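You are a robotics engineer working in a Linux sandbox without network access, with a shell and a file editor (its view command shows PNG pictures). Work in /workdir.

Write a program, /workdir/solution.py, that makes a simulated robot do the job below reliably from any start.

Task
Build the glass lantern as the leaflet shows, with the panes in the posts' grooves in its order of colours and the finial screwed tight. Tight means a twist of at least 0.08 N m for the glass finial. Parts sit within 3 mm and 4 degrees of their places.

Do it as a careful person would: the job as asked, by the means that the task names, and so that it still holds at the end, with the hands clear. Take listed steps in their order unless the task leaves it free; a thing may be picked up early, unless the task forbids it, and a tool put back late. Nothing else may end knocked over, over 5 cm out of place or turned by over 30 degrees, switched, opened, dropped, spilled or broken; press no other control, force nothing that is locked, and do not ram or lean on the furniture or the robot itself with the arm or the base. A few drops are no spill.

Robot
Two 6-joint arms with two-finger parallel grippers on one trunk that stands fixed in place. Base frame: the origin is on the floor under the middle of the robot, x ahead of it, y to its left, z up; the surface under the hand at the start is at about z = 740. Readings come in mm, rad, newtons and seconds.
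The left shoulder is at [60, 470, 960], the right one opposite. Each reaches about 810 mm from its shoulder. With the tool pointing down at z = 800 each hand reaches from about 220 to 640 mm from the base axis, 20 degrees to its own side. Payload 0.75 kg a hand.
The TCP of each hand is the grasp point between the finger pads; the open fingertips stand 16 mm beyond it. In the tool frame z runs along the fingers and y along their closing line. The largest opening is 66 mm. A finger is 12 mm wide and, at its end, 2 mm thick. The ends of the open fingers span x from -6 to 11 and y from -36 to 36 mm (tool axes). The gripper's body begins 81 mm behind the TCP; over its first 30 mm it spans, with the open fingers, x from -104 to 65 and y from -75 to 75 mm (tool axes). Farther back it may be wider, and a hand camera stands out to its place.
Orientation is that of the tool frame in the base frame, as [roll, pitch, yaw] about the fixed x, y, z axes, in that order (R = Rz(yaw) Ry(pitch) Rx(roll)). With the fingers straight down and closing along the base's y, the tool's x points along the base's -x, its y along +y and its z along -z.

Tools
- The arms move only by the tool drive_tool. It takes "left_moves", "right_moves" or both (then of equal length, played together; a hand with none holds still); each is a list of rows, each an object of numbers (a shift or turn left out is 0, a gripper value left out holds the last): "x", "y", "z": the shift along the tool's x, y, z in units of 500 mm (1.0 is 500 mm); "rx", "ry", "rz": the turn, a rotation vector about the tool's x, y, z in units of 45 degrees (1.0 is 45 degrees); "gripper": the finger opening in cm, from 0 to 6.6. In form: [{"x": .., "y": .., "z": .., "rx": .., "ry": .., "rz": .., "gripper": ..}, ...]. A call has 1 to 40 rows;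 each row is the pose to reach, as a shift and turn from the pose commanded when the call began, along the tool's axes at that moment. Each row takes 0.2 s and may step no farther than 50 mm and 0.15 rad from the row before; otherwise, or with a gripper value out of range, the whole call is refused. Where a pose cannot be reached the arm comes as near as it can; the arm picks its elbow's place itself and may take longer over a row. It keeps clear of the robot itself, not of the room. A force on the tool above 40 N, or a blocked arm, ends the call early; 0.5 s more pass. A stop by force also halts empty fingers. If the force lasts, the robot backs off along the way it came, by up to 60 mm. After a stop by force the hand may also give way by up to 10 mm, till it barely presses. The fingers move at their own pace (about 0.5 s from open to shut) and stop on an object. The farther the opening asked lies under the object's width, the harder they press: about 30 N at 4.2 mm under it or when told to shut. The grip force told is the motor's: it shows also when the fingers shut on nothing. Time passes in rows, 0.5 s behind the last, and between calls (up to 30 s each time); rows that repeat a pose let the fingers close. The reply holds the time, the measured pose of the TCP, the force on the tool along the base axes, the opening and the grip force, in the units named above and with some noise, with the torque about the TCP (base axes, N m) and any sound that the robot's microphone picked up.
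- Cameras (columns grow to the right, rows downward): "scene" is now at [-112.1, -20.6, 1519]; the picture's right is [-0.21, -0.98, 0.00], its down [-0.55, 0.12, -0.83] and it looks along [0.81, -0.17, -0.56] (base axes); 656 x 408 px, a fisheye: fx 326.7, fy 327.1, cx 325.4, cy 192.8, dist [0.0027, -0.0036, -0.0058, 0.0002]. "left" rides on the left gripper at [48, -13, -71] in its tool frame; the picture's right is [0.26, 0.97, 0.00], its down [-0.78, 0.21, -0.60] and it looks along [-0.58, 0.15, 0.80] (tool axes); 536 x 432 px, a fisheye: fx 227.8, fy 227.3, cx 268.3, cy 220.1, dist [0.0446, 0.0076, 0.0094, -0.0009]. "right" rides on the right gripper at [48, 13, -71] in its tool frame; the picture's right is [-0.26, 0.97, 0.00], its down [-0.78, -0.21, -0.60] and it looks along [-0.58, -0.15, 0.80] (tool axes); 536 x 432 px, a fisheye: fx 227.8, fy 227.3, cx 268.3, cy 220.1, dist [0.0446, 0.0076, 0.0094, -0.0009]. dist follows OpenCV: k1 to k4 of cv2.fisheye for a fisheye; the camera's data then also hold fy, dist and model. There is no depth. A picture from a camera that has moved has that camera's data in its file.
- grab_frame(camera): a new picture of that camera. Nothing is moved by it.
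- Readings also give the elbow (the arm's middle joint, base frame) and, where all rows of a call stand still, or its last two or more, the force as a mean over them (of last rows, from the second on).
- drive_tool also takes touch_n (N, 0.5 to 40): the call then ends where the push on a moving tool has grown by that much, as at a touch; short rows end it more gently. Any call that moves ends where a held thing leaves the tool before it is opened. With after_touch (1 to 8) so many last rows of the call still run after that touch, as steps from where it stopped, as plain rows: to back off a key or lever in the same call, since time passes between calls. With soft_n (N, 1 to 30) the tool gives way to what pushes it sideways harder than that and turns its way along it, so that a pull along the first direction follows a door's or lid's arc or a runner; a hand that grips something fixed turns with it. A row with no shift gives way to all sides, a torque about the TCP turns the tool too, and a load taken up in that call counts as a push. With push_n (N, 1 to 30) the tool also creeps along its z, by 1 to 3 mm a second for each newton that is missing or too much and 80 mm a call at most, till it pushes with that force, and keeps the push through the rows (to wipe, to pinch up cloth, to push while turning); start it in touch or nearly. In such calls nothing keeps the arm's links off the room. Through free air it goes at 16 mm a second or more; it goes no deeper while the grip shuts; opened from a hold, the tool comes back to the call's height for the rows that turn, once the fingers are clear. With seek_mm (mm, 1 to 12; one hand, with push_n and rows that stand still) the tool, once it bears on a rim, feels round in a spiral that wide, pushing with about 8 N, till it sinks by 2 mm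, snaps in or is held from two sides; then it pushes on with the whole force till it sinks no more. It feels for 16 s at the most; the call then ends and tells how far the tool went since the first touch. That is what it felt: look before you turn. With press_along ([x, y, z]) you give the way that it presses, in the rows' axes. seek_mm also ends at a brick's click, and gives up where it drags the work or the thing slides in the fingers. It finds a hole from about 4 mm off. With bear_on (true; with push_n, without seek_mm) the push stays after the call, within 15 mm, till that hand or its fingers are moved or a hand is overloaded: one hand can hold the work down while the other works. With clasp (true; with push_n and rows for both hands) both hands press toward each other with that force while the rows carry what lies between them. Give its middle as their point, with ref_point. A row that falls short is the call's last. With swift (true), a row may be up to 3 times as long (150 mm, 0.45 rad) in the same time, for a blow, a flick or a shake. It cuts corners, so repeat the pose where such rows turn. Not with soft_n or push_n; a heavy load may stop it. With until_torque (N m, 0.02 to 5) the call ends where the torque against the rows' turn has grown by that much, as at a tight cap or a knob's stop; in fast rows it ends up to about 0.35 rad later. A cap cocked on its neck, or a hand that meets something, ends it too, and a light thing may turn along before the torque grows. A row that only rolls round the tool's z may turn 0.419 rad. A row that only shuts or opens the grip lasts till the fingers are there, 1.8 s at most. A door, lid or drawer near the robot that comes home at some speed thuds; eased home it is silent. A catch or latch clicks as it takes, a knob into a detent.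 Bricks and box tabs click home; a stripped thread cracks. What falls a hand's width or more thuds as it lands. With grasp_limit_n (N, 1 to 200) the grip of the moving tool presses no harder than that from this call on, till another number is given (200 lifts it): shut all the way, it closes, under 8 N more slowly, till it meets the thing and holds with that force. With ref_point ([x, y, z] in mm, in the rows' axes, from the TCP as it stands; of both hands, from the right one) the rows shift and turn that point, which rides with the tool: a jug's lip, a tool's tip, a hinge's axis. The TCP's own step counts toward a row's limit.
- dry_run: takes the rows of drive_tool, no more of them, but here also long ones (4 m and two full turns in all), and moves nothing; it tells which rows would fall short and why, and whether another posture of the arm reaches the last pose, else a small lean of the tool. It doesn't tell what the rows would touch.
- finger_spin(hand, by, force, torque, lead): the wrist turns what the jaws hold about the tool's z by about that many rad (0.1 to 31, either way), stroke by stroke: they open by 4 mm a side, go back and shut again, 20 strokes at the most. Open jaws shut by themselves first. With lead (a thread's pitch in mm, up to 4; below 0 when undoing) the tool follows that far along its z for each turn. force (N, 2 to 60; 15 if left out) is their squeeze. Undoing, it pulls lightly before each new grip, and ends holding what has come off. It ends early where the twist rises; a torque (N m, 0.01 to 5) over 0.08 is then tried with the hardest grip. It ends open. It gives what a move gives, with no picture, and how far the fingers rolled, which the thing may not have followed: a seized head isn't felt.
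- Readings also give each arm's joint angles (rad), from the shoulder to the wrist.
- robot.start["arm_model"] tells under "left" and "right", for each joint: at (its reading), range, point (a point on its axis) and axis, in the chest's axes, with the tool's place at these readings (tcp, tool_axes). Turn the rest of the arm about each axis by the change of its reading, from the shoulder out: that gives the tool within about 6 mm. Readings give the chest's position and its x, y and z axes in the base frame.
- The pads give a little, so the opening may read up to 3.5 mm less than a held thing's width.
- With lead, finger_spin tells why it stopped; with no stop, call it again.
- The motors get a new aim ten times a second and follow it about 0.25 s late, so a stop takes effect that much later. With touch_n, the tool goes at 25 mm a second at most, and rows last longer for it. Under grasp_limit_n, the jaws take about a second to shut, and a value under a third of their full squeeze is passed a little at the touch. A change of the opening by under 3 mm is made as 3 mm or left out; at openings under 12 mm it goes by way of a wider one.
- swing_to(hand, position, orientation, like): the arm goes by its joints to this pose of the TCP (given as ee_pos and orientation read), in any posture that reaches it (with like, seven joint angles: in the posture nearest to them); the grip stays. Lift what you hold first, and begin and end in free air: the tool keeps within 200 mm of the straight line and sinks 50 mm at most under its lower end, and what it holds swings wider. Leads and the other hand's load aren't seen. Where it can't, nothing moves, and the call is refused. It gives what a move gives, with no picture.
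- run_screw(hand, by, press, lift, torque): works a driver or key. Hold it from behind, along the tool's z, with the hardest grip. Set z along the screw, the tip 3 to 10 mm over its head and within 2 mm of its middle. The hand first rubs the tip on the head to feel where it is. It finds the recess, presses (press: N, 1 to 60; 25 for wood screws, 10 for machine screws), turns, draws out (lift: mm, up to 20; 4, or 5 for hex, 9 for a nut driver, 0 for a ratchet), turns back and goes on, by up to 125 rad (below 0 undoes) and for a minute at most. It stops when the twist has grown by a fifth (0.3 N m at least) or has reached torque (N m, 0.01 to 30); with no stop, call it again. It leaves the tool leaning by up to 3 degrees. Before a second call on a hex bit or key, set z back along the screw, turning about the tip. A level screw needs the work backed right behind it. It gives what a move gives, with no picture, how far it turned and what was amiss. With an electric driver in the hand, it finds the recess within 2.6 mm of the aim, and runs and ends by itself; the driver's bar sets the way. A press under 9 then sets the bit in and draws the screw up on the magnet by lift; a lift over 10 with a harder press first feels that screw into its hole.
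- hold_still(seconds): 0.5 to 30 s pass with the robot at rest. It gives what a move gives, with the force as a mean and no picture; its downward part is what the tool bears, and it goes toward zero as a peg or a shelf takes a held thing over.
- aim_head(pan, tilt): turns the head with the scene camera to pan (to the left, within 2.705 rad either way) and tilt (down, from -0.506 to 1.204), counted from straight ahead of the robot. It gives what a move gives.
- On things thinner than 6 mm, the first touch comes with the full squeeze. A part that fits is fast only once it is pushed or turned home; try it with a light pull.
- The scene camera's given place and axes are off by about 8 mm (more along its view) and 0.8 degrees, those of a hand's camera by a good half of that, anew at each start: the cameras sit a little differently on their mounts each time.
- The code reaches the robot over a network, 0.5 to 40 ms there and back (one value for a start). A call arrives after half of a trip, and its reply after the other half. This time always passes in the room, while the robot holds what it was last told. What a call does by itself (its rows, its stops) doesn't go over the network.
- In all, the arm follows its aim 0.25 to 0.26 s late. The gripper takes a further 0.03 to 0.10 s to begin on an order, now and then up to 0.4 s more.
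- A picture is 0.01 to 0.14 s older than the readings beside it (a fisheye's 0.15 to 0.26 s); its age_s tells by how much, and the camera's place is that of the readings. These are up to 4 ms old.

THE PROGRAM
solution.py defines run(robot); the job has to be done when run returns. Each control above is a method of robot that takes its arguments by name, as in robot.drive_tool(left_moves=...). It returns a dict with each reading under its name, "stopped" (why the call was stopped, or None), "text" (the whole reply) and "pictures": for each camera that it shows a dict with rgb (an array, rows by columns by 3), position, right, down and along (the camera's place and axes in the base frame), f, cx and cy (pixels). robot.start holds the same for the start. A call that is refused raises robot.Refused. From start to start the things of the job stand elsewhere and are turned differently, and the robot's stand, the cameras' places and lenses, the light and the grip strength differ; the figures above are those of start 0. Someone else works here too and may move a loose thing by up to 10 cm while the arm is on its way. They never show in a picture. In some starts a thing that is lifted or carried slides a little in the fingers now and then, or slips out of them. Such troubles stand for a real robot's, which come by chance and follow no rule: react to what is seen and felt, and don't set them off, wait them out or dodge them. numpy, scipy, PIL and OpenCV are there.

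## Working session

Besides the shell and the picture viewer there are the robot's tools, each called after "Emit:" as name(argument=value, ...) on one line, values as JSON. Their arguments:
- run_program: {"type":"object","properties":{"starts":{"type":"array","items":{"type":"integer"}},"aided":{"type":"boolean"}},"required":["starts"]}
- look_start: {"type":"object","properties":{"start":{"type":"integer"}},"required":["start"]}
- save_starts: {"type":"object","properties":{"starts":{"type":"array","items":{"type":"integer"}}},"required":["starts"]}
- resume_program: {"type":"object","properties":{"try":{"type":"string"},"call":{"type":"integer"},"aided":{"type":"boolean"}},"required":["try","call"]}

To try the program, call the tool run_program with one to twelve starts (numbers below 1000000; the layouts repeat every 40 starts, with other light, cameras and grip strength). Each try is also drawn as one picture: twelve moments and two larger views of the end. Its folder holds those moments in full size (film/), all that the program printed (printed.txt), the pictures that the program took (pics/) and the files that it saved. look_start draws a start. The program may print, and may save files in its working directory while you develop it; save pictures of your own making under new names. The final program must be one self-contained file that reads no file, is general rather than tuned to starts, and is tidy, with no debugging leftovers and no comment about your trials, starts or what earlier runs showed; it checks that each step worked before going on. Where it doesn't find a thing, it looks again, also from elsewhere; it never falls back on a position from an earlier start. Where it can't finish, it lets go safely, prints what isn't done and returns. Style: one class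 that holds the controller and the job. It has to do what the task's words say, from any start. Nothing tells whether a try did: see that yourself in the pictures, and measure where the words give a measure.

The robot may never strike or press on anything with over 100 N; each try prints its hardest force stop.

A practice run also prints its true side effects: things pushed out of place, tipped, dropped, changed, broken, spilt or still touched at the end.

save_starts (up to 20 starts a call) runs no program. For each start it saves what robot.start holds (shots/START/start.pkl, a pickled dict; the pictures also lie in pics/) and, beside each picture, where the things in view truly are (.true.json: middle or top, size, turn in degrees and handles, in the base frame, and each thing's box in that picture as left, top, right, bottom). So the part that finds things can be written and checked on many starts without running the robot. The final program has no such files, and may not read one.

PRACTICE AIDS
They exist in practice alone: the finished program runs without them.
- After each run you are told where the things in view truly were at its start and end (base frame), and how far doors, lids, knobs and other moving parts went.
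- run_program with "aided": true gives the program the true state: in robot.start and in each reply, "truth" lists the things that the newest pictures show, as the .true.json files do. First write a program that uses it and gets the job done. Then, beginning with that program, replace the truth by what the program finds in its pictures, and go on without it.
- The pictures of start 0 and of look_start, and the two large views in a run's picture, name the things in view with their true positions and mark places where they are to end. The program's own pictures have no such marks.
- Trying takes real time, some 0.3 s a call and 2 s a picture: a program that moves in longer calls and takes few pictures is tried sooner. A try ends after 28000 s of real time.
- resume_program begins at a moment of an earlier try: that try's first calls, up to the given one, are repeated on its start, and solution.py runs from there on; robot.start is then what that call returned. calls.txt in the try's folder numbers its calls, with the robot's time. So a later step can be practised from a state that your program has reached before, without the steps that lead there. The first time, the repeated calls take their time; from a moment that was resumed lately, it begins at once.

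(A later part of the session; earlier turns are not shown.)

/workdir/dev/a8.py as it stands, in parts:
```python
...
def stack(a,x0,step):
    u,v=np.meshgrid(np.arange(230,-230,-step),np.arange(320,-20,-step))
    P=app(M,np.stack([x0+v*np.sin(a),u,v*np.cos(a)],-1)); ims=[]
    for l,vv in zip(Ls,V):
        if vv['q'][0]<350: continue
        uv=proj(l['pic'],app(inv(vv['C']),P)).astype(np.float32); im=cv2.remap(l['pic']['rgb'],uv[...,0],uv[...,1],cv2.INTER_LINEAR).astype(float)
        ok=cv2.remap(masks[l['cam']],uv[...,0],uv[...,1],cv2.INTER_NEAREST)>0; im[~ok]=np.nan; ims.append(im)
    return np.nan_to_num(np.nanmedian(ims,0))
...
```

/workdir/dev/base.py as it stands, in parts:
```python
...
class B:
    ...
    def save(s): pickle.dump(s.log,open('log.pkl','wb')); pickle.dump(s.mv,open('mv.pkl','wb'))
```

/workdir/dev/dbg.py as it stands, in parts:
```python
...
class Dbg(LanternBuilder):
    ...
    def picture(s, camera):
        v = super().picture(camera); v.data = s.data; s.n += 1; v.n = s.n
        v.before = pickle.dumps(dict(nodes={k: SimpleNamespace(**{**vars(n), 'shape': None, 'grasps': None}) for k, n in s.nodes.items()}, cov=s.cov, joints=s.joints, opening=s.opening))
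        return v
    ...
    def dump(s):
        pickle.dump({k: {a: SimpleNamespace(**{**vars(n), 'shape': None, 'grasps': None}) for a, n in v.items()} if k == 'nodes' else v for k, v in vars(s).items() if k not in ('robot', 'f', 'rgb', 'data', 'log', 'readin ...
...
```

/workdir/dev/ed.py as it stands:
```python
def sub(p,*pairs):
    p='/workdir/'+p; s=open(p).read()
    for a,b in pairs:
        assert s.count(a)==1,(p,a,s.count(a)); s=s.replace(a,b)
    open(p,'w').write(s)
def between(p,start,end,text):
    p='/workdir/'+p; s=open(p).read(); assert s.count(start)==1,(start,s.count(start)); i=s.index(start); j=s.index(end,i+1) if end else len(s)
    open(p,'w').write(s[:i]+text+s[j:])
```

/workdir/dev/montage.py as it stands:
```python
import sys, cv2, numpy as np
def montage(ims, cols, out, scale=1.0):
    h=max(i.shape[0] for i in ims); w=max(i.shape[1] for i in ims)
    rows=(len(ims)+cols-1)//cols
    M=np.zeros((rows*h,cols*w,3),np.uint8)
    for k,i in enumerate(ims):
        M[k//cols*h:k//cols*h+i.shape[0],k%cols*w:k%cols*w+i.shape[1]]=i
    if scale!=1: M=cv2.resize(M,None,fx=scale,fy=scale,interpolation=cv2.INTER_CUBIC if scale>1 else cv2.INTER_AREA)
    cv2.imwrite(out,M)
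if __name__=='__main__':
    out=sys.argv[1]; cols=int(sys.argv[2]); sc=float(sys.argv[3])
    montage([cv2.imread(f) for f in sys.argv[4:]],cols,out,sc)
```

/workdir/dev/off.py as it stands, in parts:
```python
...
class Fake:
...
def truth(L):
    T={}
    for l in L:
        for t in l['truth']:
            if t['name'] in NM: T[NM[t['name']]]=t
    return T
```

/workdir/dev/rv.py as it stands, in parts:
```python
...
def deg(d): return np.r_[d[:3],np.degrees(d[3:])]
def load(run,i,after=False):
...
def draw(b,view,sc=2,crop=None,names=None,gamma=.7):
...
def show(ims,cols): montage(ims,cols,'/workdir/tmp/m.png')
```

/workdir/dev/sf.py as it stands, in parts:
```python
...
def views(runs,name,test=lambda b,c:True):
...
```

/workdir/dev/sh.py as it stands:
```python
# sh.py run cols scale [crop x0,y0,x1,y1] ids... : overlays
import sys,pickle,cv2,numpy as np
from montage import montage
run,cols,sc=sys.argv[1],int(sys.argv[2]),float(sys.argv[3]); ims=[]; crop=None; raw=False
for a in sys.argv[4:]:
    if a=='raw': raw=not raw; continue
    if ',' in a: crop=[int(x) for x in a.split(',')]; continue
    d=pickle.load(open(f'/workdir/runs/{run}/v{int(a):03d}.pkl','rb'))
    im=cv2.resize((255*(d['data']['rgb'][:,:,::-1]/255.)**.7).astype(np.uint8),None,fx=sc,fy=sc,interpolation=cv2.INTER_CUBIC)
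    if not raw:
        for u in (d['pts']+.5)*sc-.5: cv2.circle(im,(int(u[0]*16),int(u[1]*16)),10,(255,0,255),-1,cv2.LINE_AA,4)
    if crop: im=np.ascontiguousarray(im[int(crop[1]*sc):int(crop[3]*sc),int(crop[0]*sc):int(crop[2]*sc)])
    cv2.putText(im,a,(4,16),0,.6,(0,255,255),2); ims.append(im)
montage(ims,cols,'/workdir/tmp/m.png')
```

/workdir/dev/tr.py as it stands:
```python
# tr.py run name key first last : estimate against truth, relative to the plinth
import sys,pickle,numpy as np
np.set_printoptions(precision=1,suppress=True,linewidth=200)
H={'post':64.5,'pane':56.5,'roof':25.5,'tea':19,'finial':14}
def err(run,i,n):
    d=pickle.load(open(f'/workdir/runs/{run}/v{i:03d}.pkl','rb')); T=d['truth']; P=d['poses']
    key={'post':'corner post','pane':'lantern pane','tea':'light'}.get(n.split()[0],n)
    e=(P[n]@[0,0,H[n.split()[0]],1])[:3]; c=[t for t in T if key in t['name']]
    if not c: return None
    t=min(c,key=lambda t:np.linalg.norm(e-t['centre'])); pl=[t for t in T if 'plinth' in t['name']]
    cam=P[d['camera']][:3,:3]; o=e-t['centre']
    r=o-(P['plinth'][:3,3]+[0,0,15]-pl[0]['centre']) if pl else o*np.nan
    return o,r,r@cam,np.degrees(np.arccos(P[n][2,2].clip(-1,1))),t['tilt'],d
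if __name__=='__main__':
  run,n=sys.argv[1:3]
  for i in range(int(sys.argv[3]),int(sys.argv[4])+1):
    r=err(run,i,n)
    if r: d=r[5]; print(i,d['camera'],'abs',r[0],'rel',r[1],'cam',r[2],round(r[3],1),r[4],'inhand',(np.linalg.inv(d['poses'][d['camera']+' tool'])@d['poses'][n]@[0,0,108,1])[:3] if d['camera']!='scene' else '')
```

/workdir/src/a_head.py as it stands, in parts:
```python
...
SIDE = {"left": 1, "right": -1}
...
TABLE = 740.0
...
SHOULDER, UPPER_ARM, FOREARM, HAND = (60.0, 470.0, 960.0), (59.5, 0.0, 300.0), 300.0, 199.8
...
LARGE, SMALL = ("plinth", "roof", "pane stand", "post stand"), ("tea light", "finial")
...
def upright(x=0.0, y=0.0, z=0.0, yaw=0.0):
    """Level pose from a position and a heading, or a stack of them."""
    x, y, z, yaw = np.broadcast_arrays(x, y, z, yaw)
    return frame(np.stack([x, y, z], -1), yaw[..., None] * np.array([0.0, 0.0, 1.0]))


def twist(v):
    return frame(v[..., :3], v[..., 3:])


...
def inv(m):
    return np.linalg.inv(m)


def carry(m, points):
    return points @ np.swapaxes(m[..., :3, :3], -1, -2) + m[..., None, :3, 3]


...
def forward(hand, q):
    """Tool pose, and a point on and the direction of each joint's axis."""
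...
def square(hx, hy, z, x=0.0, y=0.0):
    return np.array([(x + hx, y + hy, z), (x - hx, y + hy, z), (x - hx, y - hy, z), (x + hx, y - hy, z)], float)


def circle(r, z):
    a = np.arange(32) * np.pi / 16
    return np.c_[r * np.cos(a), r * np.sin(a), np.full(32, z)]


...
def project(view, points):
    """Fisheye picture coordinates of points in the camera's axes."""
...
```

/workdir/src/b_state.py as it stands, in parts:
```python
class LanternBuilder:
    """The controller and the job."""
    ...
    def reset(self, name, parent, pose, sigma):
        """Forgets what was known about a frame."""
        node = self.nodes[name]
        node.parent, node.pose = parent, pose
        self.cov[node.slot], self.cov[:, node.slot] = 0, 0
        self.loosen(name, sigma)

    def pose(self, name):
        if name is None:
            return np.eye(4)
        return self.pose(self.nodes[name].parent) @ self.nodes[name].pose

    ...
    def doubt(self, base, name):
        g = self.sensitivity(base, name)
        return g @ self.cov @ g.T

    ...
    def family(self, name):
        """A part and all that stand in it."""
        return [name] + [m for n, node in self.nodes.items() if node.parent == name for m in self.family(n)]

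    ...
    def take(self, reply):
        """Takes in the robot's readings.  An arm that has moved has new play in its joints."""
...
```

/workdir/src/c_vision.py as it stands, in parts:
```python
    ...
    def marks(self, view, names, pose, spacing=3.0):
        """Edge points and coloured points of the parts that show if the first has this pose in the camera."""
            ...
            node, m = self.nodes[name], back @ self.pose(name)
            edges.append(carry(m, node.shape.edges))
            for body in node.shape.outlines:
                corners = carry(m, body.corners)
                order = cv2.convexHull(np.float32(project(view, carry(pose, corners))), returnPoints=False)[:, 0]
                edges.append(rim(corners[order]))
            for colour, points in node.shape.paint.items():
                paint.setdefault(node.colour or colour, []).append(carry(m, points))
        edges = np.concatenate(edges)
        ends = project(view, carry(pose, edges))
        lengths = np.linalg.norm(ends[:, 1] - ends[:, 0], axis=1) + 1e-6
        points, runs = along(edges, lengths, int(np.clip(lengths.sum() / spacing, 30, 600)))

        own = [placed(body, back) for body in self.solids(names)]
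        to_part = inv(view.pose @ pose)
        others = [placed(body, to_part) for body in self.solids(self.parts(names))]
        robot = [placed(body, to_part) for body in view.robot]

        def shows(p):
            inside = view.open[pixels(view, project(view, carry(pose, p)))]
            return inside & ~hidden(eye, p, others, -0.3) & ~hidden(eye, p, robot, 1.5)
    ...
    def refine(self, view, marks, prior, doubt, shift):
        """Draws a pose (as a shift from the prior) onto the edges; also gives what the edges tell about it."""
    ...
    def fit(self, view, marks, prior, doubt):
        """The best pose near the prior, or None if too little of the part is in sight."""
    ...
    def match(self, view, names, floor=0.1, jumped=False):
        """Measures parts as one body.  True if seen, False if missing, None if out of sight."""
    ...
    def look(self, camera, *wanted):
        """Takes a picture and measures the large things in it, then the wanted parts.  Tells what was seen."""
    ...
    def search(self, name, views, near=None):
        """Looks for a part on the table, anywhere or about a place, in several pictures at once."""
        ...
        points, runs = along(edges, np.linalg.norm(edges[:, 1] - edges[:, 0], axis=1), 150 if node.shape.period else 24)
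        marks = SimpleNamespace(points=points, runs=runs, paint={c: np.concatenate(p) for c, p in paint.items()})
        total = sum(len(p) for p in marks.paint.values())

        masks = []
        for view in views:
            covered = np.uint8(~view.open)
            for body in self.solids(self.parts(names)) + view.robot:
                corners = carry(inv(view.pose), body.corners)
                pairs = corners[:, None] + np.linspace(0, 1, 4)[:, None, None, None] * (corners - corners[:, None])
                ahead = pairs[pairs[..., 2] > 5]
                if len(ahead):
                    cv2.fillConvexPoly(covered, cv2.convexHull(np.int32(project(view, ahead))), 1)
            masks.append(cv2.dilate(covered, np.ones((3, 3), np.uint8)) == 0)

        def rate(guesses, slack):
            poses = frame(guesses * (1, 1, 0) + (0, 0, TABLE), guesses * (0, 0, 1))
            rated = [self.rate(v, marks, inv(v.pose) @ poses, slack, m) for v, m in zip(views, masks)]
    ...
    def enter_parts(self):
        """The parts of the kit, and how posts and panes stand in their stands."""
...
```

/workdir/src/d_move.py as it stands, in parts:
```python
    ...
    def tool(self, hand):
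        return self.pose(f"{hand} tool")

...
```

```bash
cd /workdir/dev; python tr.py 026_start204 "pane 0" 84 89 | cut -c1-120; python sh.py 026_start204 4 1.25 110,20,380,330 86 87 88 90 raw 86 87 88 90
```

```text
84 right abs [-5.6 -2.5  0.4] rel [ 0.3 -0.7  0.6] cam [-0.3  0.1 -0.9] 1.9 2 inhand [10.3  2.4 84.1]
85 right abs [-5.6 -2.9  0.3] rel [ 0.3 -1.1  0.5] cam [-0.5 -0.2 -1.2] 1.8 2 inhand [ 8.   0.7 27.1]
86 right abs [-5.6 -2.8  0.2] rel [ 0.3 -1.1  0.4] cam [-0.5 -0.3 -1.1] 1.8 2 inhand [-1.3 -0.9 -2.8]
87 right abs [-5.4 -2.5  3.1] rel [ 0.5 -0.8  3.2] cam [-0.4  2.2 -2.5] 1.9 2 inhand [-4.2 -0.6 -5.6]
88 right abs [-4.7 -2.4  4.8] rel [ 1.3 -0.9  4.9] cam [-0.8  4.6 -2.1] 0.4 1 inhand [-4.2 -0.7 -5.9]
89 right abs [-4.9 -2.4  4.3] rel [ 1.2 -1.   4.5] cam [-0.7  4.6 -1.2] 11.4 13 inhand [-3.8 -0.6 -5.9]
```

View /workdir/tmp/m.png

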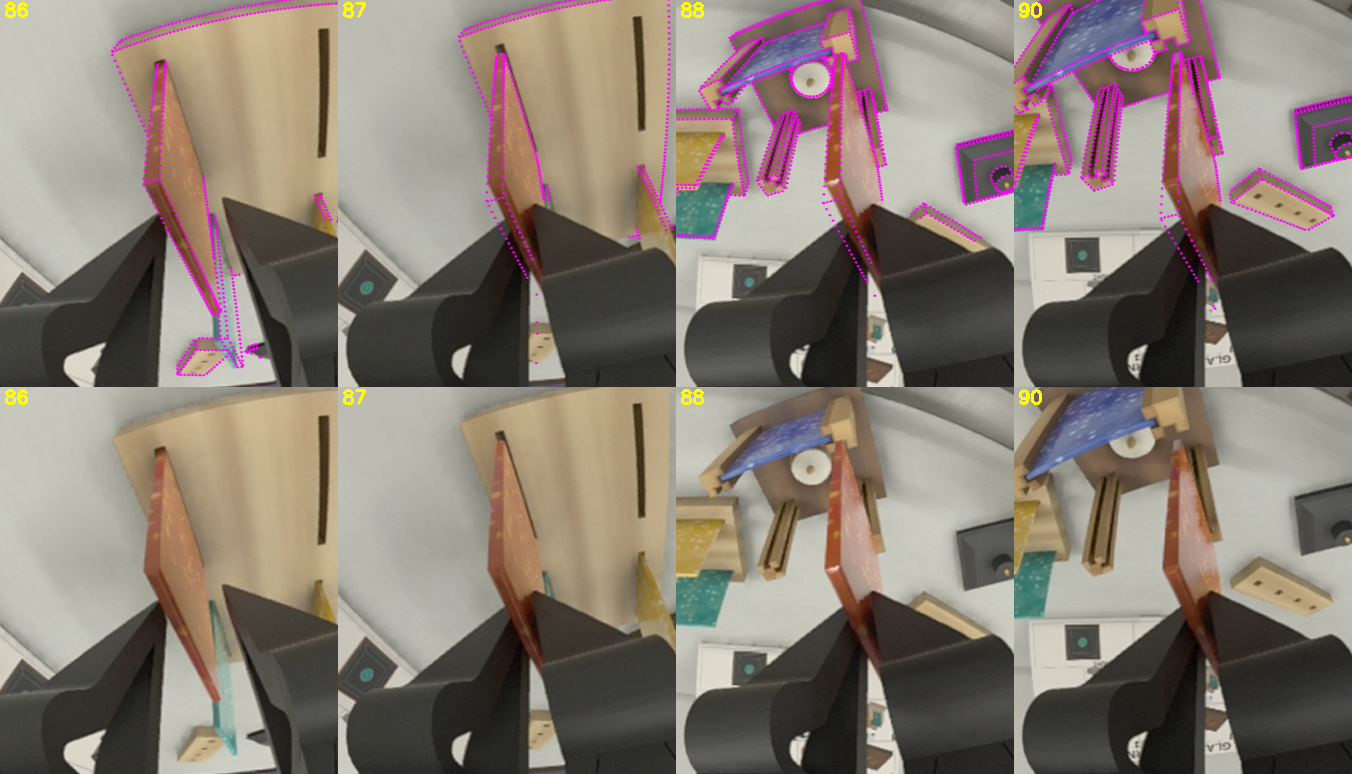

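```bash
cd /workdir/dev; cat > q4.py <<'E'
from rv import *
run,n=sys.argv[1],sys.argv[2]; ims=[]; crop=[200,30,330,290]
for i in map(int,sys.argv[3:]):
    b,cam=load(run,i); v=b.picture(cam); b.match(v,b.family('pane stand'),1.0); pr=b.between(cam,n); D=b.doubt(cam,n); m=b.marks(v,[n],pr)
    ims.append(draw(b,v,3,crop,[n],.6))
    s,told,q=b.refine(v,m,pr,D,np.zeros(6)); print(i,len(m.points),deg(s),q, np.sqrt(np.diag(D)))
    kept=b.nodes[n].pose; b.nodes[n].pose=kept@twist(s); ims.append(draw(b,v,3,crop,[n],.6))
    f=b.fit(v,m,pr,D); print(deg(f.shift),f.quality,f.score)
    im=draw(b,v,3,crop,[],.6)
    for u in (project(v,carry(pr@twist(f.shift),m.points))+.5-crop[:2])*3-.5: cv2.circle(im,(int(u[0]*16),int(u[1]*16)),12,(255,0,255),-1,cv2.LINE_AA,4)
    ims.append(im)
show(ims,3)
E
python q4.py 026_start204 "pane 0" 87
```

```text
87 150 [-1.33  0.23  1.09  0.1   0.29 -0.24] 0.616532724859112 [1.96 1.92 1.7  0.02 0.02 0.03]
[ 0.03  0.06  2.72  0.29 -1.13 -0.44] 0.8228119571541173 0.943289930950442
```

View /workdir/tmp/m.png

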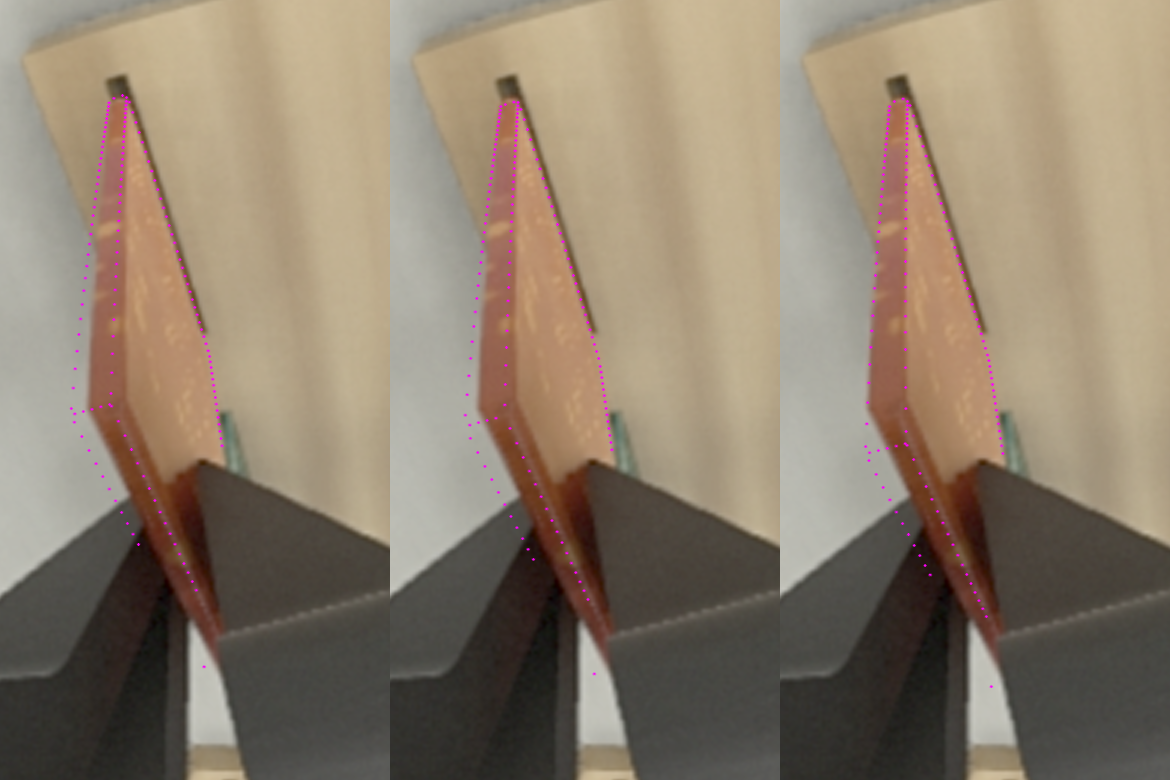

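```bash
cd /workdir/dev; cat > h1.py <<'E'
from rv import *
rows=[]
for f in glob.glob('/workdir/runs/026_*/log.pkl'):
    L=pickle.load(open(f,'rb')); last={}
    for c,h,cmd,q,F,T,o in L:
        if h in last:
            d=q-last[h]; tool,pts,ax=forward(h,q); s=np.multiply(SHOULDER,(1,SIDE[h],1))
            r=lambda p,o: np.hypot(*(p-s)[:2])-np.hypot(*(o-s)[:2])
            rows.append(np.r_[d*1000,(q-cmd)*1000,r(pts[2],s),r(pts[3],s),r(tool[:3,3],s),F,int(f[-11:-8]),SIDE[h]])
        last[h]=q
R=np.array(rows); np.save('/workdir/tmp/lag.npy',R)
R=R[R[:,17]<2.2]
for j in range(6):
  print('joint',j+1)
  for lo,hi in ((150,330),(330,420),(420,490),(490,600)):
    o=f'  wrist r {lo}-{hi}'
    for sg in (1,-1):
        k=(R[:,13]>lo)&(R[:,13]<=hi)&(R[:,j]*sg>(4 if j!=1 else 3)); x=R[k,6+j]
        o+=f' | {sg:+d} n={k.sum():3d} {np.percentile(x,[16,50,84]).round(0)}' if k.sum() else ''
    print(o)
for st in np.unique(R[:,18]):
  for sd in (1,-1):
    o=f'{st} {sd}'
    for j in range(3):
      for sg in (1,-1):
        k=(R[:,18]==st)&(R[:,19]==sd)&(R[:,13]>380)&(R[:,j]*sg>4); o+=f' {np.median(R[k,6+j]):5.1f}' if k.any() else '     -'
      o+=' |'
    print(o)
E
python h1.py
```

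```text
joint 1
  wrist r 150-330 | +1 n=  5 [-16.  -3.  -1.] | -1 n= 10 [-4.  4. 13.]
  wrist r 330-420 | +1 n= 17 [-8. -4. -2.] | -1 n=  7 [-5.  0.  2.]
  wrist r 420-490 | +1 n= 78 [-10.  -5.   2.] | -1 n= 36 [-6.  2.  6.]
  wrist r 490-600 | +1 n=134 [-5. -2.  4.] | -1 n= 96 [-4.  0.  4.]
joint 2
  wrist r 150-330 | +1 n=  7 [ 8.  8. 14.] | -1 n= 12 [ 1. 11. 29.]
  wrist r 330-420 | +1 n= 27 [ 5.  8. 12.] | -1 n= 19 [ 6. 29. 33.]
  wrist r 420-490 | +1 n=108 [ 5.  8. 12.] | -1 n= 85 [ 8. 31. 36.]
  wrist r 490-600 | +1 n=239 [ 4.  9. 15.] | -1 n=148 [25. 33. 39.]
joint 3
  wrist r 150-330 | +1 n= 14 [-2.  2.  6.] | -1 n=  5 [10. 16. 16.]
  wrist r 330-420 | +1 n= 26 [-2.  3.  9.] | -1 n= 13 [13. 17. 20.]
  wrist r 420-490 | +1 n=124 [-3.  3.  9.] | -1 n= 62 [ 7. 15. 21.]
  wrist r 490-600 | +1 n=169 [-3.  4. 12.] | -1 n=220 [ 1. 12. 22.]
joint 4
  wrist r 150-330 | +1 n= 10 [-5. -2.  2.] | -1 n=  7 [-1.  4. 39.]
  wrist r 330-420 | +1 n= 19 [-3.  2.  4.] | -1 n= 18 [-6.  9. 32.]
  wrist r 420-490 | +1 n= 65 [-5. -1.  3.] | -1 n=102 [-3.  2.  7.]
  wrist r 490-600 | +1 n=161 [-6. -0.  4.] | -1 n=173 [-3.  1.  7.]
joint 5
  wrist r 150-330 | +1 n= 10 [-13.  -1.   4.] | -1 n=  9 [-3. -1.  8.]
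  wrist r 330-420 | +1 n= 14 [-9. -2.  1.] | -1 n= 30 [-2.  1.  6.]
  wrist r 420-490 | +1 n= 66 [-5.  1.  6.] | -1 n=128 [-4.  2.  6.]
  wrist r 490-600 | +1 n=198 [-7.  0.  7.] | -1 n=219 [-5.  1.  7.]
joint 6
  wrist r 150-330 | +1 n=  7 [-39.  -1.   2.] | -1 n= 11 [-8. -0.  4.]
  wrist r 330-420 | +1 n= 17 [-24. -12.   6.] | -1 n= 21 [-7.  1.  7.]
  wrist r 420-490 | +1 n=101 [-11.  -4.   3.] | -1 n= 74 [-2.  3.  9.]
  wrist r 490-600 | +1 n=194 [-8. -3.  2.] | -1 n=178 [-4.  3.  8.]
200.0 1  -4.4   1.5 |   9.1  31.2 |   2.9  14.9 |
200.0 -1  -2.7   1.9 |   7.2  32.6 |   3.1  14.4 |
204.0 1  -1.9  -3.7 |   6.7  31.6 |   4.8  10.7 |
204.0 -1  -3.0   0.9 |   9.7  31.3 |   3.5  12.2 |
209.0 1  -0.7   0.1 |   8.5  32.0 |   5.9  11.0 |
209.0 -1  -5.3   2.5 |   9.5  34.2 |   4.0  11.9 |
213.0 1  -3.4  -2.2 |  10.2  33.3 |   3.0  15.1 |
213.0 -1  -2.7   0.8 |   8.5  32.6 |   2.0  14.5 |
```

```bash
cd /workdir/dev; ls ../runs/026_start209/pics | head -8; cat ../runs/026_start209/pics/*scene.json | head -c 600; echo; cat off.py o1.py; ls ../runs/007_start45 ../runs/007_start45/pics | head -40 | tr '\n' ' '
```

```text
000_left.json
000_left.png
000_right.json
000_right.png
000_scene.json
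000_scene.png
005_scene.json
005_scene.png
{"position": [-112.7, 19.7, 1517.0], "right": [0.2046, -0.9788, 0.0], "down": [-0.5689, -0.1189, -0.8137], "along": [0.7965, 0.1665, -0.5812], "f": 326.7, "cx": 325.4, "cy": 192.8, "fy": 327.1, "dist": [0.0027, -0.0036, -0.0058, 0.0002], "model": "fisheye", "age_s": 0.226}{"position": [-122.9, -0.0, 1494.6], "right": [-0.0007, -1.0, 0.0], "down": [-0.7628, 0.0005, -0.6466], "along": [0.6466, -0.0004, -0.7628], "f": 326.7, "cx": 325.4, "cy": 192.8, "fy": 327.1, "dist": [0.0027, -0.0036, -0.0058, 0.0002], "model": "fisheye", "age_s": 0.248}{"position": [-122.9, -0.1, 1494.6], "right": [-0.0007, 
# offline replay of the survey recordings
import sys,glob,pickle,time,json
src=''.join(open(f).read() for f in sorted(glob.glob('/workdir/src/[a-c]_*.py'))); exec(compile(src,'src','exec'))
np.set_printoptions(precision=2,suppress=True,linewidth=200)
class Fake:
    def __init__(s,L): s.L=L; s.i=0; s.start=L[0]['last']
    def grab_frame(s,camera): return {'pictures':{camera:s.L[s.i]['pic']}}
def draw(b,view,rgb,sc=2):
    im=cv2.resize((255*(rgb[:,:,::-1]/255.)**.75).astype(np.uint8),None,fx=sc,fy=sc,interpolation=cv2.INTER_CUBIC)
    for n in b.parts():
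        P=b.between(view.camera,n); m=b.marks(view,[n],P)
        for u in (project(view,carry(P,m.points))+.5)*sc-.5: cv2.circle(im,(int(u[0]*16),int(u[1]*16)),12,(255,0,255),-1,cv2.LINE_AA,4)
    return im
NM={'lantern plinth':'plinth','lantern roof':'roof','battery tea light':'tea light','glass finial':'finial','post stand':'post stand','pane stand':'pane stand'}
def truth(L):
    T={}
    for l in L:
        for t in l['truth']:
            if t['name'] in NM: T[NM[t['name']]]=t
    return T
from off import *
V=int(sys.argv[1])
for s in sys.argv[2:]:
    L=pickle.load(open(f'runs/007_start{s}/log.pkl','rb')); f=Fake(L); b=LanternBuilder(f); b.enter_parts(); T=truth(L); t0=time.time(); log=[]
    b.report=lambda v,n,m,ft,seen: log.append(f"{n[:6]}{n[-1] if n[-1].isdigit() else ''} {len(m.points)} q{ft.quality:.2f} c{ft.colour:.2f} s{ft.surprise:.0f}{'' if seen else ' NO'}")
    b.report_search=lambda n,g,sc: log.append(f"S:{n} {sc[0]:.2f}")
    def err():
        N=[n for n in T if b.nodes[n].found]; A=np.array([b.pose(n)[:2,3] for n in N])@[1,1j]; C=np.array([T[n]['centre'][:2] for n in N])@[1,1j]
        k=[n in LARGE for n in N]; A=A-A[k].mean(); C=C-C[k].mean(); r=(C*A.conj())[k].sum(); return ' '.join(f'{n[:6]} {e:.1f}' for n,e in zip(N,abs(A*r/abs(r)-C)))
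    v=b.picture('scene'); views=[v]; ims=[]
    for n in ('plinth','roof','pane stand','post stand'):
        if b.search(n,[v]): b.match(v,b.family(n),1.0)
    print(s); ims.append(draw(b,v,L[0]['pic']['rgb']))
    for f.i in range(1,len(L)):
        l=L[f.i]; b.take(l['last']); log.clear(); v=b.look(l['cam']); views.append(v)
        if f.i==2:
            for n in ('tea light','finial'): b.search(n,views)
        for n in ('tea light','finial'):
            if b.nodes[n].found: b.match(v,[n])
        if V or f.i==2 or any('NO' in x for x in log): print('  ',f.i,l['cam'],', '.join(x for x in log if V or 'NO' in x or 'S:' in x))
        ims.append(draw(b,v,l['pic']['rgb']))
    print('  end',err(),round(time.time()-t0,1),*[np.degrees(b.nodes[h+' arm'].offset).round(1) for h in SIDE])
    pickle.dump(ims,open(f'tmp/ims{s}.pkl','wb'))
../runs/007_start45: calls.txt film film.png log.pkl mv.pkl pics printed.txt solution.py  ../runs/007_start45/pics: 000_left.json 000_left.png 000_right.json 000_right.png 000_scene.json 000_scene.png 007_scene.json 007_scene.png 008_left.json 008_left.png 009_right.json 009_right.png 012_left.json 012_left.png 016_left.json 016_left.png 019_left.json 019_left.png 023_left.json 023_left.png 029_right.json 029_right.png 032_right.json 032_right.png 036_right.json 036_right.png 039_right.json 039_right.png 
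```

```bash
cd /workdir/dev; python - <<'E'
from ed import *
sub('src/c_vision.py',
('''        edges = np.concatenate(edges)
        ends = project(view, carry(pose, edges))
''','''        edges = np.concatenate(edges)
        cuts = edges[:, :1] + np.linspace(0, 1, 5)[:, None] * (edges[:, 1:] - edges[:, :1])
        edges = np.stack([cuts[:, :-1], cuts[:, 1:]], 2).reshape(-1, 2, 3)
        ends = project(view, carry(pose, edges))
'''),
('''                corners = carry(inv(view.pose), body.corners)
''','''                corners = carry(inv(view.pose), np.maximum(body.corners, (-np.inf, -np.inf, TABLE + 18)))
'''))
E
cat > o2.py <<'E'
from off import *
def go(s):
    L=pickle.load(open(f'/workdir/runs/007_start{s}/log.pkl','rb')); f=Fake(L); b=LanternBuilder(f); b.note=lambda *a:None; b.enter_parts(); T=truth(L)
    v=b.picture('scene'); views=[v]
    for n in LARGE:
        if b.search(n,[v]): b.match(v,b.family(n),1.0)
    for f.i in range(1,len(L)):
        l=L[f.i]; b.take(l['last']); views.append(b.look(l['cam']))
    for v in views: v.colours={k:np.float16(c) for k,c in v.colours.items()}; v.gaps=np.float16(v.gaps)
    pickle.dump((views,{k:v for k,v in vars(b).items() if k not in('robot','note')},T),open(f'/workdir/tmp/sv{s}.pkl','wb'))
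    return s,[ (v.camera[0],v.pose[:3,3].round()) for v in views]
if __name__=='__main__':
    from multiprocessing import Pool
    for r in Pool(2).imap(go,[45,49,56,58,59,60,67,71,77,79,81,82]): pass
    print(r)
E
time python o2.py; ls -la ../tmp/sv45.pkl
```

```text
(82, [('s', array([-116.,    1., 1486.])), ('l', array([ 204.,  523., 1069.])), ('r', array([ 192., -527., 1071.])), ('l', array([ 336.,  309., 1070.])), ('l', array([ 323.,  117., 1072.])), ('l', array([ 301.,  199., 1053.])), ('l', array([ 416.,  163., 1034.])), ('r', array([ 331., -319., 1074.])), ('r', array([ 321., -129., 1076.])), ('r', array([ 309., -210., 1064.])), ('r', array([ 409., -168., 1037.]))])
-rw-r--r-- 1 agent agent 132252690 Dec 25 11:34 ../tmp/sv45.pkl
real	0m31.301s
user	0m59.034s
sys	0m2.057s
```

```bash
cd /workdir/dev; cat > o3.py <<'E'
from off import *
def go(s):
    views,st,T=pickle.load(open(f'/workdir/tmp/sv{s}.pkl','rb')); b=LanternBuilder.__new__(LanternBuilder); vars(b).update(st); b.note=lambda *a:None; out=''
    for v in views: v.colours={k:np.float32(c) for k,c in v.colours.items()}; v.gaps=np.float32(v.gaps)
    N=[n for n in LARGE if n in T]; off=np.mean([b.pose(n)[:2,3]-T[n]['centre'][:2] for n in N],0)
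    for idx in ([0,1,2],[0,1,2,3,5,9]):
      V=[views[i] for i in idx]
      for n in SMALL:
        o=f'{s} {len(V)} {n[:3]}'; R=[]; kept=[v.open.copy() for v in V]
        for k in range(3):
            b.report_search=lambda n,g,sc: R.append((g[0],sc[0])); b.search(n,V); b.nodes[n].found=False; g,sc=R[-1]
            b.reset(n,None,upright(g[0],g[1],740),(3,3,.2,.001,.001,0)); e=np.linalg.norm(g[:2]-off-T[n]['centre'][:2]) if n in T else -1
            Q=[]
            for v in V:
                pr=inv(v.pose)@b.pose(n); m=b.marks(v,[n],pr); f=b.fit(v,m,pr,np.diag(np.square([3,3,.5,.002,.002,.001]))) if m.share>.4 else None
                if f: Q.append((f.quality,f.colour,np.linalg.norm(pr[:3,3])))
            o+=f" | {'OK ' if 0<=e<15 else '   '}{sc:.2f} n{len(Q)} "+(f'q{np.mean([q[0] for q in Q]):.2f} c{np.mean([q[1] for q in Q]):.2f}' if Q else ' '*11)
            for v in V:
                P=carry(inv(v.pose)@b.pose(n),np.r_[circle(30,0),circle(30,40)]); 
                if (P[:,2]>5).all():
                    a=np.uint8(v.open); cv2.fillConvexPoly(a,cv2.convexHull(np.int32(project(v,P))),0); v.open=a>0
        for v,k in zip(V,kept): v.open=k
        out+=o+'\n'
    return out
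if __name__=='__main__':
    from multiprocessing import Pool
    L=''.join(Pool(2).imap(go,[45,49,56,58,59,60,67,71,77,79,81,82])).split('\n'); print('\n'.join(sorted(L,key=lambda l:l[3:8])))
E
time python o3.py
```

```text
45 3 fin | OK 0.53 n1 q0.92 c0.90 |    0.39 n2 q0.46 c0.61 |    0.31 n3 q0.53 c0.41
49 3 fin | OK 0.60 n3 q0.76 c0.93 |    0.52 n1 q0.49 c0.76 |    0.35 n2 q0.46 c0.63
56 3 fin | OK 0.62 n2 q0.81 c0.95 |    0.39 n1 q0.50 c0.58 |    0.35 n3 q0.38 c0.46
58 3 fin | OK 0.62 n3 q0.89 c0.94 |    0.31 n3 q0.38 c0.47 |    0.28 n2 q0.33 c0.45
59 3 fin | OK 0.59 n3 q0.87 c0.95 |    0.39 n2 q0.57 c0.53 |    0.26 n3 q0.35 c0.38
60 3 fin | OK 0.51 n2 q0.86 c0.91 |    0.32 n3 q0.36 c0.46 |    0.32 n3 q0.43 c0.42
67 3 fin | OK 0.64 n3 q0.90 c0.93 |    0.31 n3 q0.35 c0.46 |    0.32 n3 q0.45 c0.51
71 3 fin | OK 0.58 n2 q0.89 c0.94 |    0.40 n3 q0.49 c0.46 |    0.33 n2 q0.42 c0.43
77 3 fin | OK 0.60 n2 q0.70 c0.94 |    0.31 n3 q0.50 c0.46 |    0.30 n3 q0.41 c0.44
79 3 fin | OK 0.61 n2 q0.82 c0.93 |    0.35 n3 q0.48 c0.40 |    0.34 n3 q0.50 c0.44
81 3 fin | OK 0.63 n3 q0.75 c0.93 |    0.33 n3 q0.33 c0.45 |    0.28 n3 q0.51 c0.42
82 3 fin | OK 0.61 n2 q0.81 c0.94 |    0.36 n2 q0.35 c0.59 |    0.34 n2 q0.39 c0.47
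45 3 tea | OK 0.64 n3 q0.86 c0.78 |    0.33 n3 q0.37 c0.52 |    0.35 n3 q0.35 c0.48
49 3 tea | OK 0.43 n1 q0.80 c0.60 |    0.36 n3 q0.41 c0.52 |    0.34 n2 q0.36 c0.53
56 3 tea | OK 0.57 n2 q0.86 c0.71 |    0.36 n2 q0.33 c0.60 |    0.34 n3 q0.26 c0.52
58 3 tea | OK 0.56 n2 q0.84 c0.74 |    0.37 n3 q0.42 c0.52 |    0.33 n3 q0.31 c0.56
59 3 tea |    0.44 n2 q0.42 c0.54 | OK 0.42 n2 q0.60 c0.64 |    0.38 n3 q0.49 c0.54
60 3 tea | OK 0.58 n3 q0.80 c0.82 |    0.38 n2 q0.38 c0.50 |    0.33 n2 q0.36 c0.56
67 3 tea | OK 0.64 n2 q0.85 c0.80 |    0.36 n2 q0.40 c0.57 |    0.33 n3 q0.31 c0.56
71 3 tea | OK 0.54 n2 q0.82 c0.82 |    0.36 n3 q0.30 c0.56 |    0.38 n3 q0.43 c0.48
77 3 tea | OK 0.62 n3 q0.77 c0.79 |    0.34 n3 q0.39 c0.48 |    0.34 n3 q0.36 c0.54
79 3 tea | OK 0.50 n3 q0.70 c0.57 |    0.37 n3 q0.28 c0.54 |    0.34 n2 q0.49 c0.46
81 3 tea | OK 0.65 n3 q0.83 c0.73 |    0.35 n3 q0.33 c0.58 |    0.40 n2 q0.34 c0.56
82 3 tea | OK 0.68 n3 q0.88 c0.81 |    0.37 n2 q0.52 c0.57 |    0.35 n3 q0.37 c0.54
45 6 fin | OK 0.59 n3 q0.86 c0.92 |    0.32 n5 q0.47 c0.47 |    0.30 n3 q0.53 c0.39
49 6 fin | OK 0.59 n6 q0.72 c0.87 |    0.36 n3 q0.45 c0.49 |    0.35 n2 q0.50 c0.64
56 6 fin | OK 0.68 n4 q0.83 c0.93 |    0.39 n1 q0.57 c0.52 |    0.32 n6 q0.44 c0.42
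58 6 fin | OK 0.67 n6 q0.89 c0.92 |    0.24 n3 q0.26 c0.43 |    0.21 n4 q0.18 c0.44
59 6 fin | OK 0.64 n6 q0.83 c0.93 |    0.35 n5 q0.40 c0.40 |    0.27 n4 q0.33 c0.48
60 6 fin | OK 0.50 n3 q0.78 c0.85 |    0.32 n3 q0.36 c0.46 |    0.30 n5 q0.44 c0.43
67 6 fin | OK 0.66 n6 q0.90 c0.91 |    0.31 n6 q0.41 c0.43 |    0.31 n4 q0.49 c0.51
71 6 fin | OK 0.58 n3 q0.84 c0.91 |    0.35 n5 q0.50 c0.53 |    0.30 n5 q0.42 c0.41
77 6 fin | OK 0.59 n3 q0.79 c0.93 |    0.32 n6 q0.46 c0.46 |    0.28 n5 q0.43 c0.45
79 6 fin | OK 0.63 n4 q0.77 c0.89 |    0.33 n5 q0.49 c0.43 |    0.29 n4 q0.48 c0.40
81 6 fin | OK 0.58 n4 q0.82 c0.92 |    0.29 n5 q0.46 c0.42 |    0.29 n5 q0.38 c0.40
82 6 fin | OK 0.62 n2 q0.81 c0.94 |    0.37 n4 q0.55 c0.51 |    0.34 n3 q0.48 c0.41
45 6 tea | OK 0.60 n4 q0.84 c0.77 |    0.34 n5 q0.25 c0.55 |    0.35 n6 q0.34 c0.59
49 6 tea |    0.39 n1 q0.76 c0.63 |    0.33 n4 q0.37 c0.53 |    0.33 n4 q0.32 c0.53
56 6 tea | OK 0.57 n2 q0.86 c0.71 |    0.39 n5 q0.35 c0.58 |    0.34 n3 q0.26 c0.52
58 6 tea | OK 0.61 n5 q0.80 c0.71 |    0.38 n5 q0.44 c0.46 |    0.34 n5 q0.31 c0.52
59 6 tea | OK 0.57 n4 q0.70 c0.73 |    0.35 n5 q0.41 c0.44 |    0.36 n4 q0.33 c0.64
60 6 tea | OK 0.59 n5 q0.80 c0.75 |    0.38 n2 q0.39 c0.50 |    0.32 n5 q0.43 c0.46
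67 6 tea | OK 0.68 n4 q0.84 c0.79 |    0.35 n6 q0.32 c0.57 |    0.37 n5 q0.45 c0.58
71 6 tea | OK 0.51 n4 q0.83 c0.76 |    0.36 n4 q0.37 c0.54 |    0.35 n6 q0.35 c0.47
77 6 tea | OK 0.61 n5 q0.82 c0.79 |    0.33 n5 q0.39 c0.50 |    0.32 n5 q0.33 c0.51
79 6 tea | OK 0.57 n5 q0.71 c0.63 |    0.37 n3 q0.29 c0.54 |    0.36 n4 q0.46 c0.54
81 6 tea | OK 0.65 n6 q0.80 c0.72 |    0.37 n5 q0.34 c0.52 |    0.33 n4 q0.26 c0.54
82 6 tea | OK 0.69 n6 q0.85 c0.79 |    0.36 n3 q0.44 c0.54 |    0.37 n4 q0.44 c0.55
real	0m15.752s
user	0m30.481s
sys	0m0.583s
```

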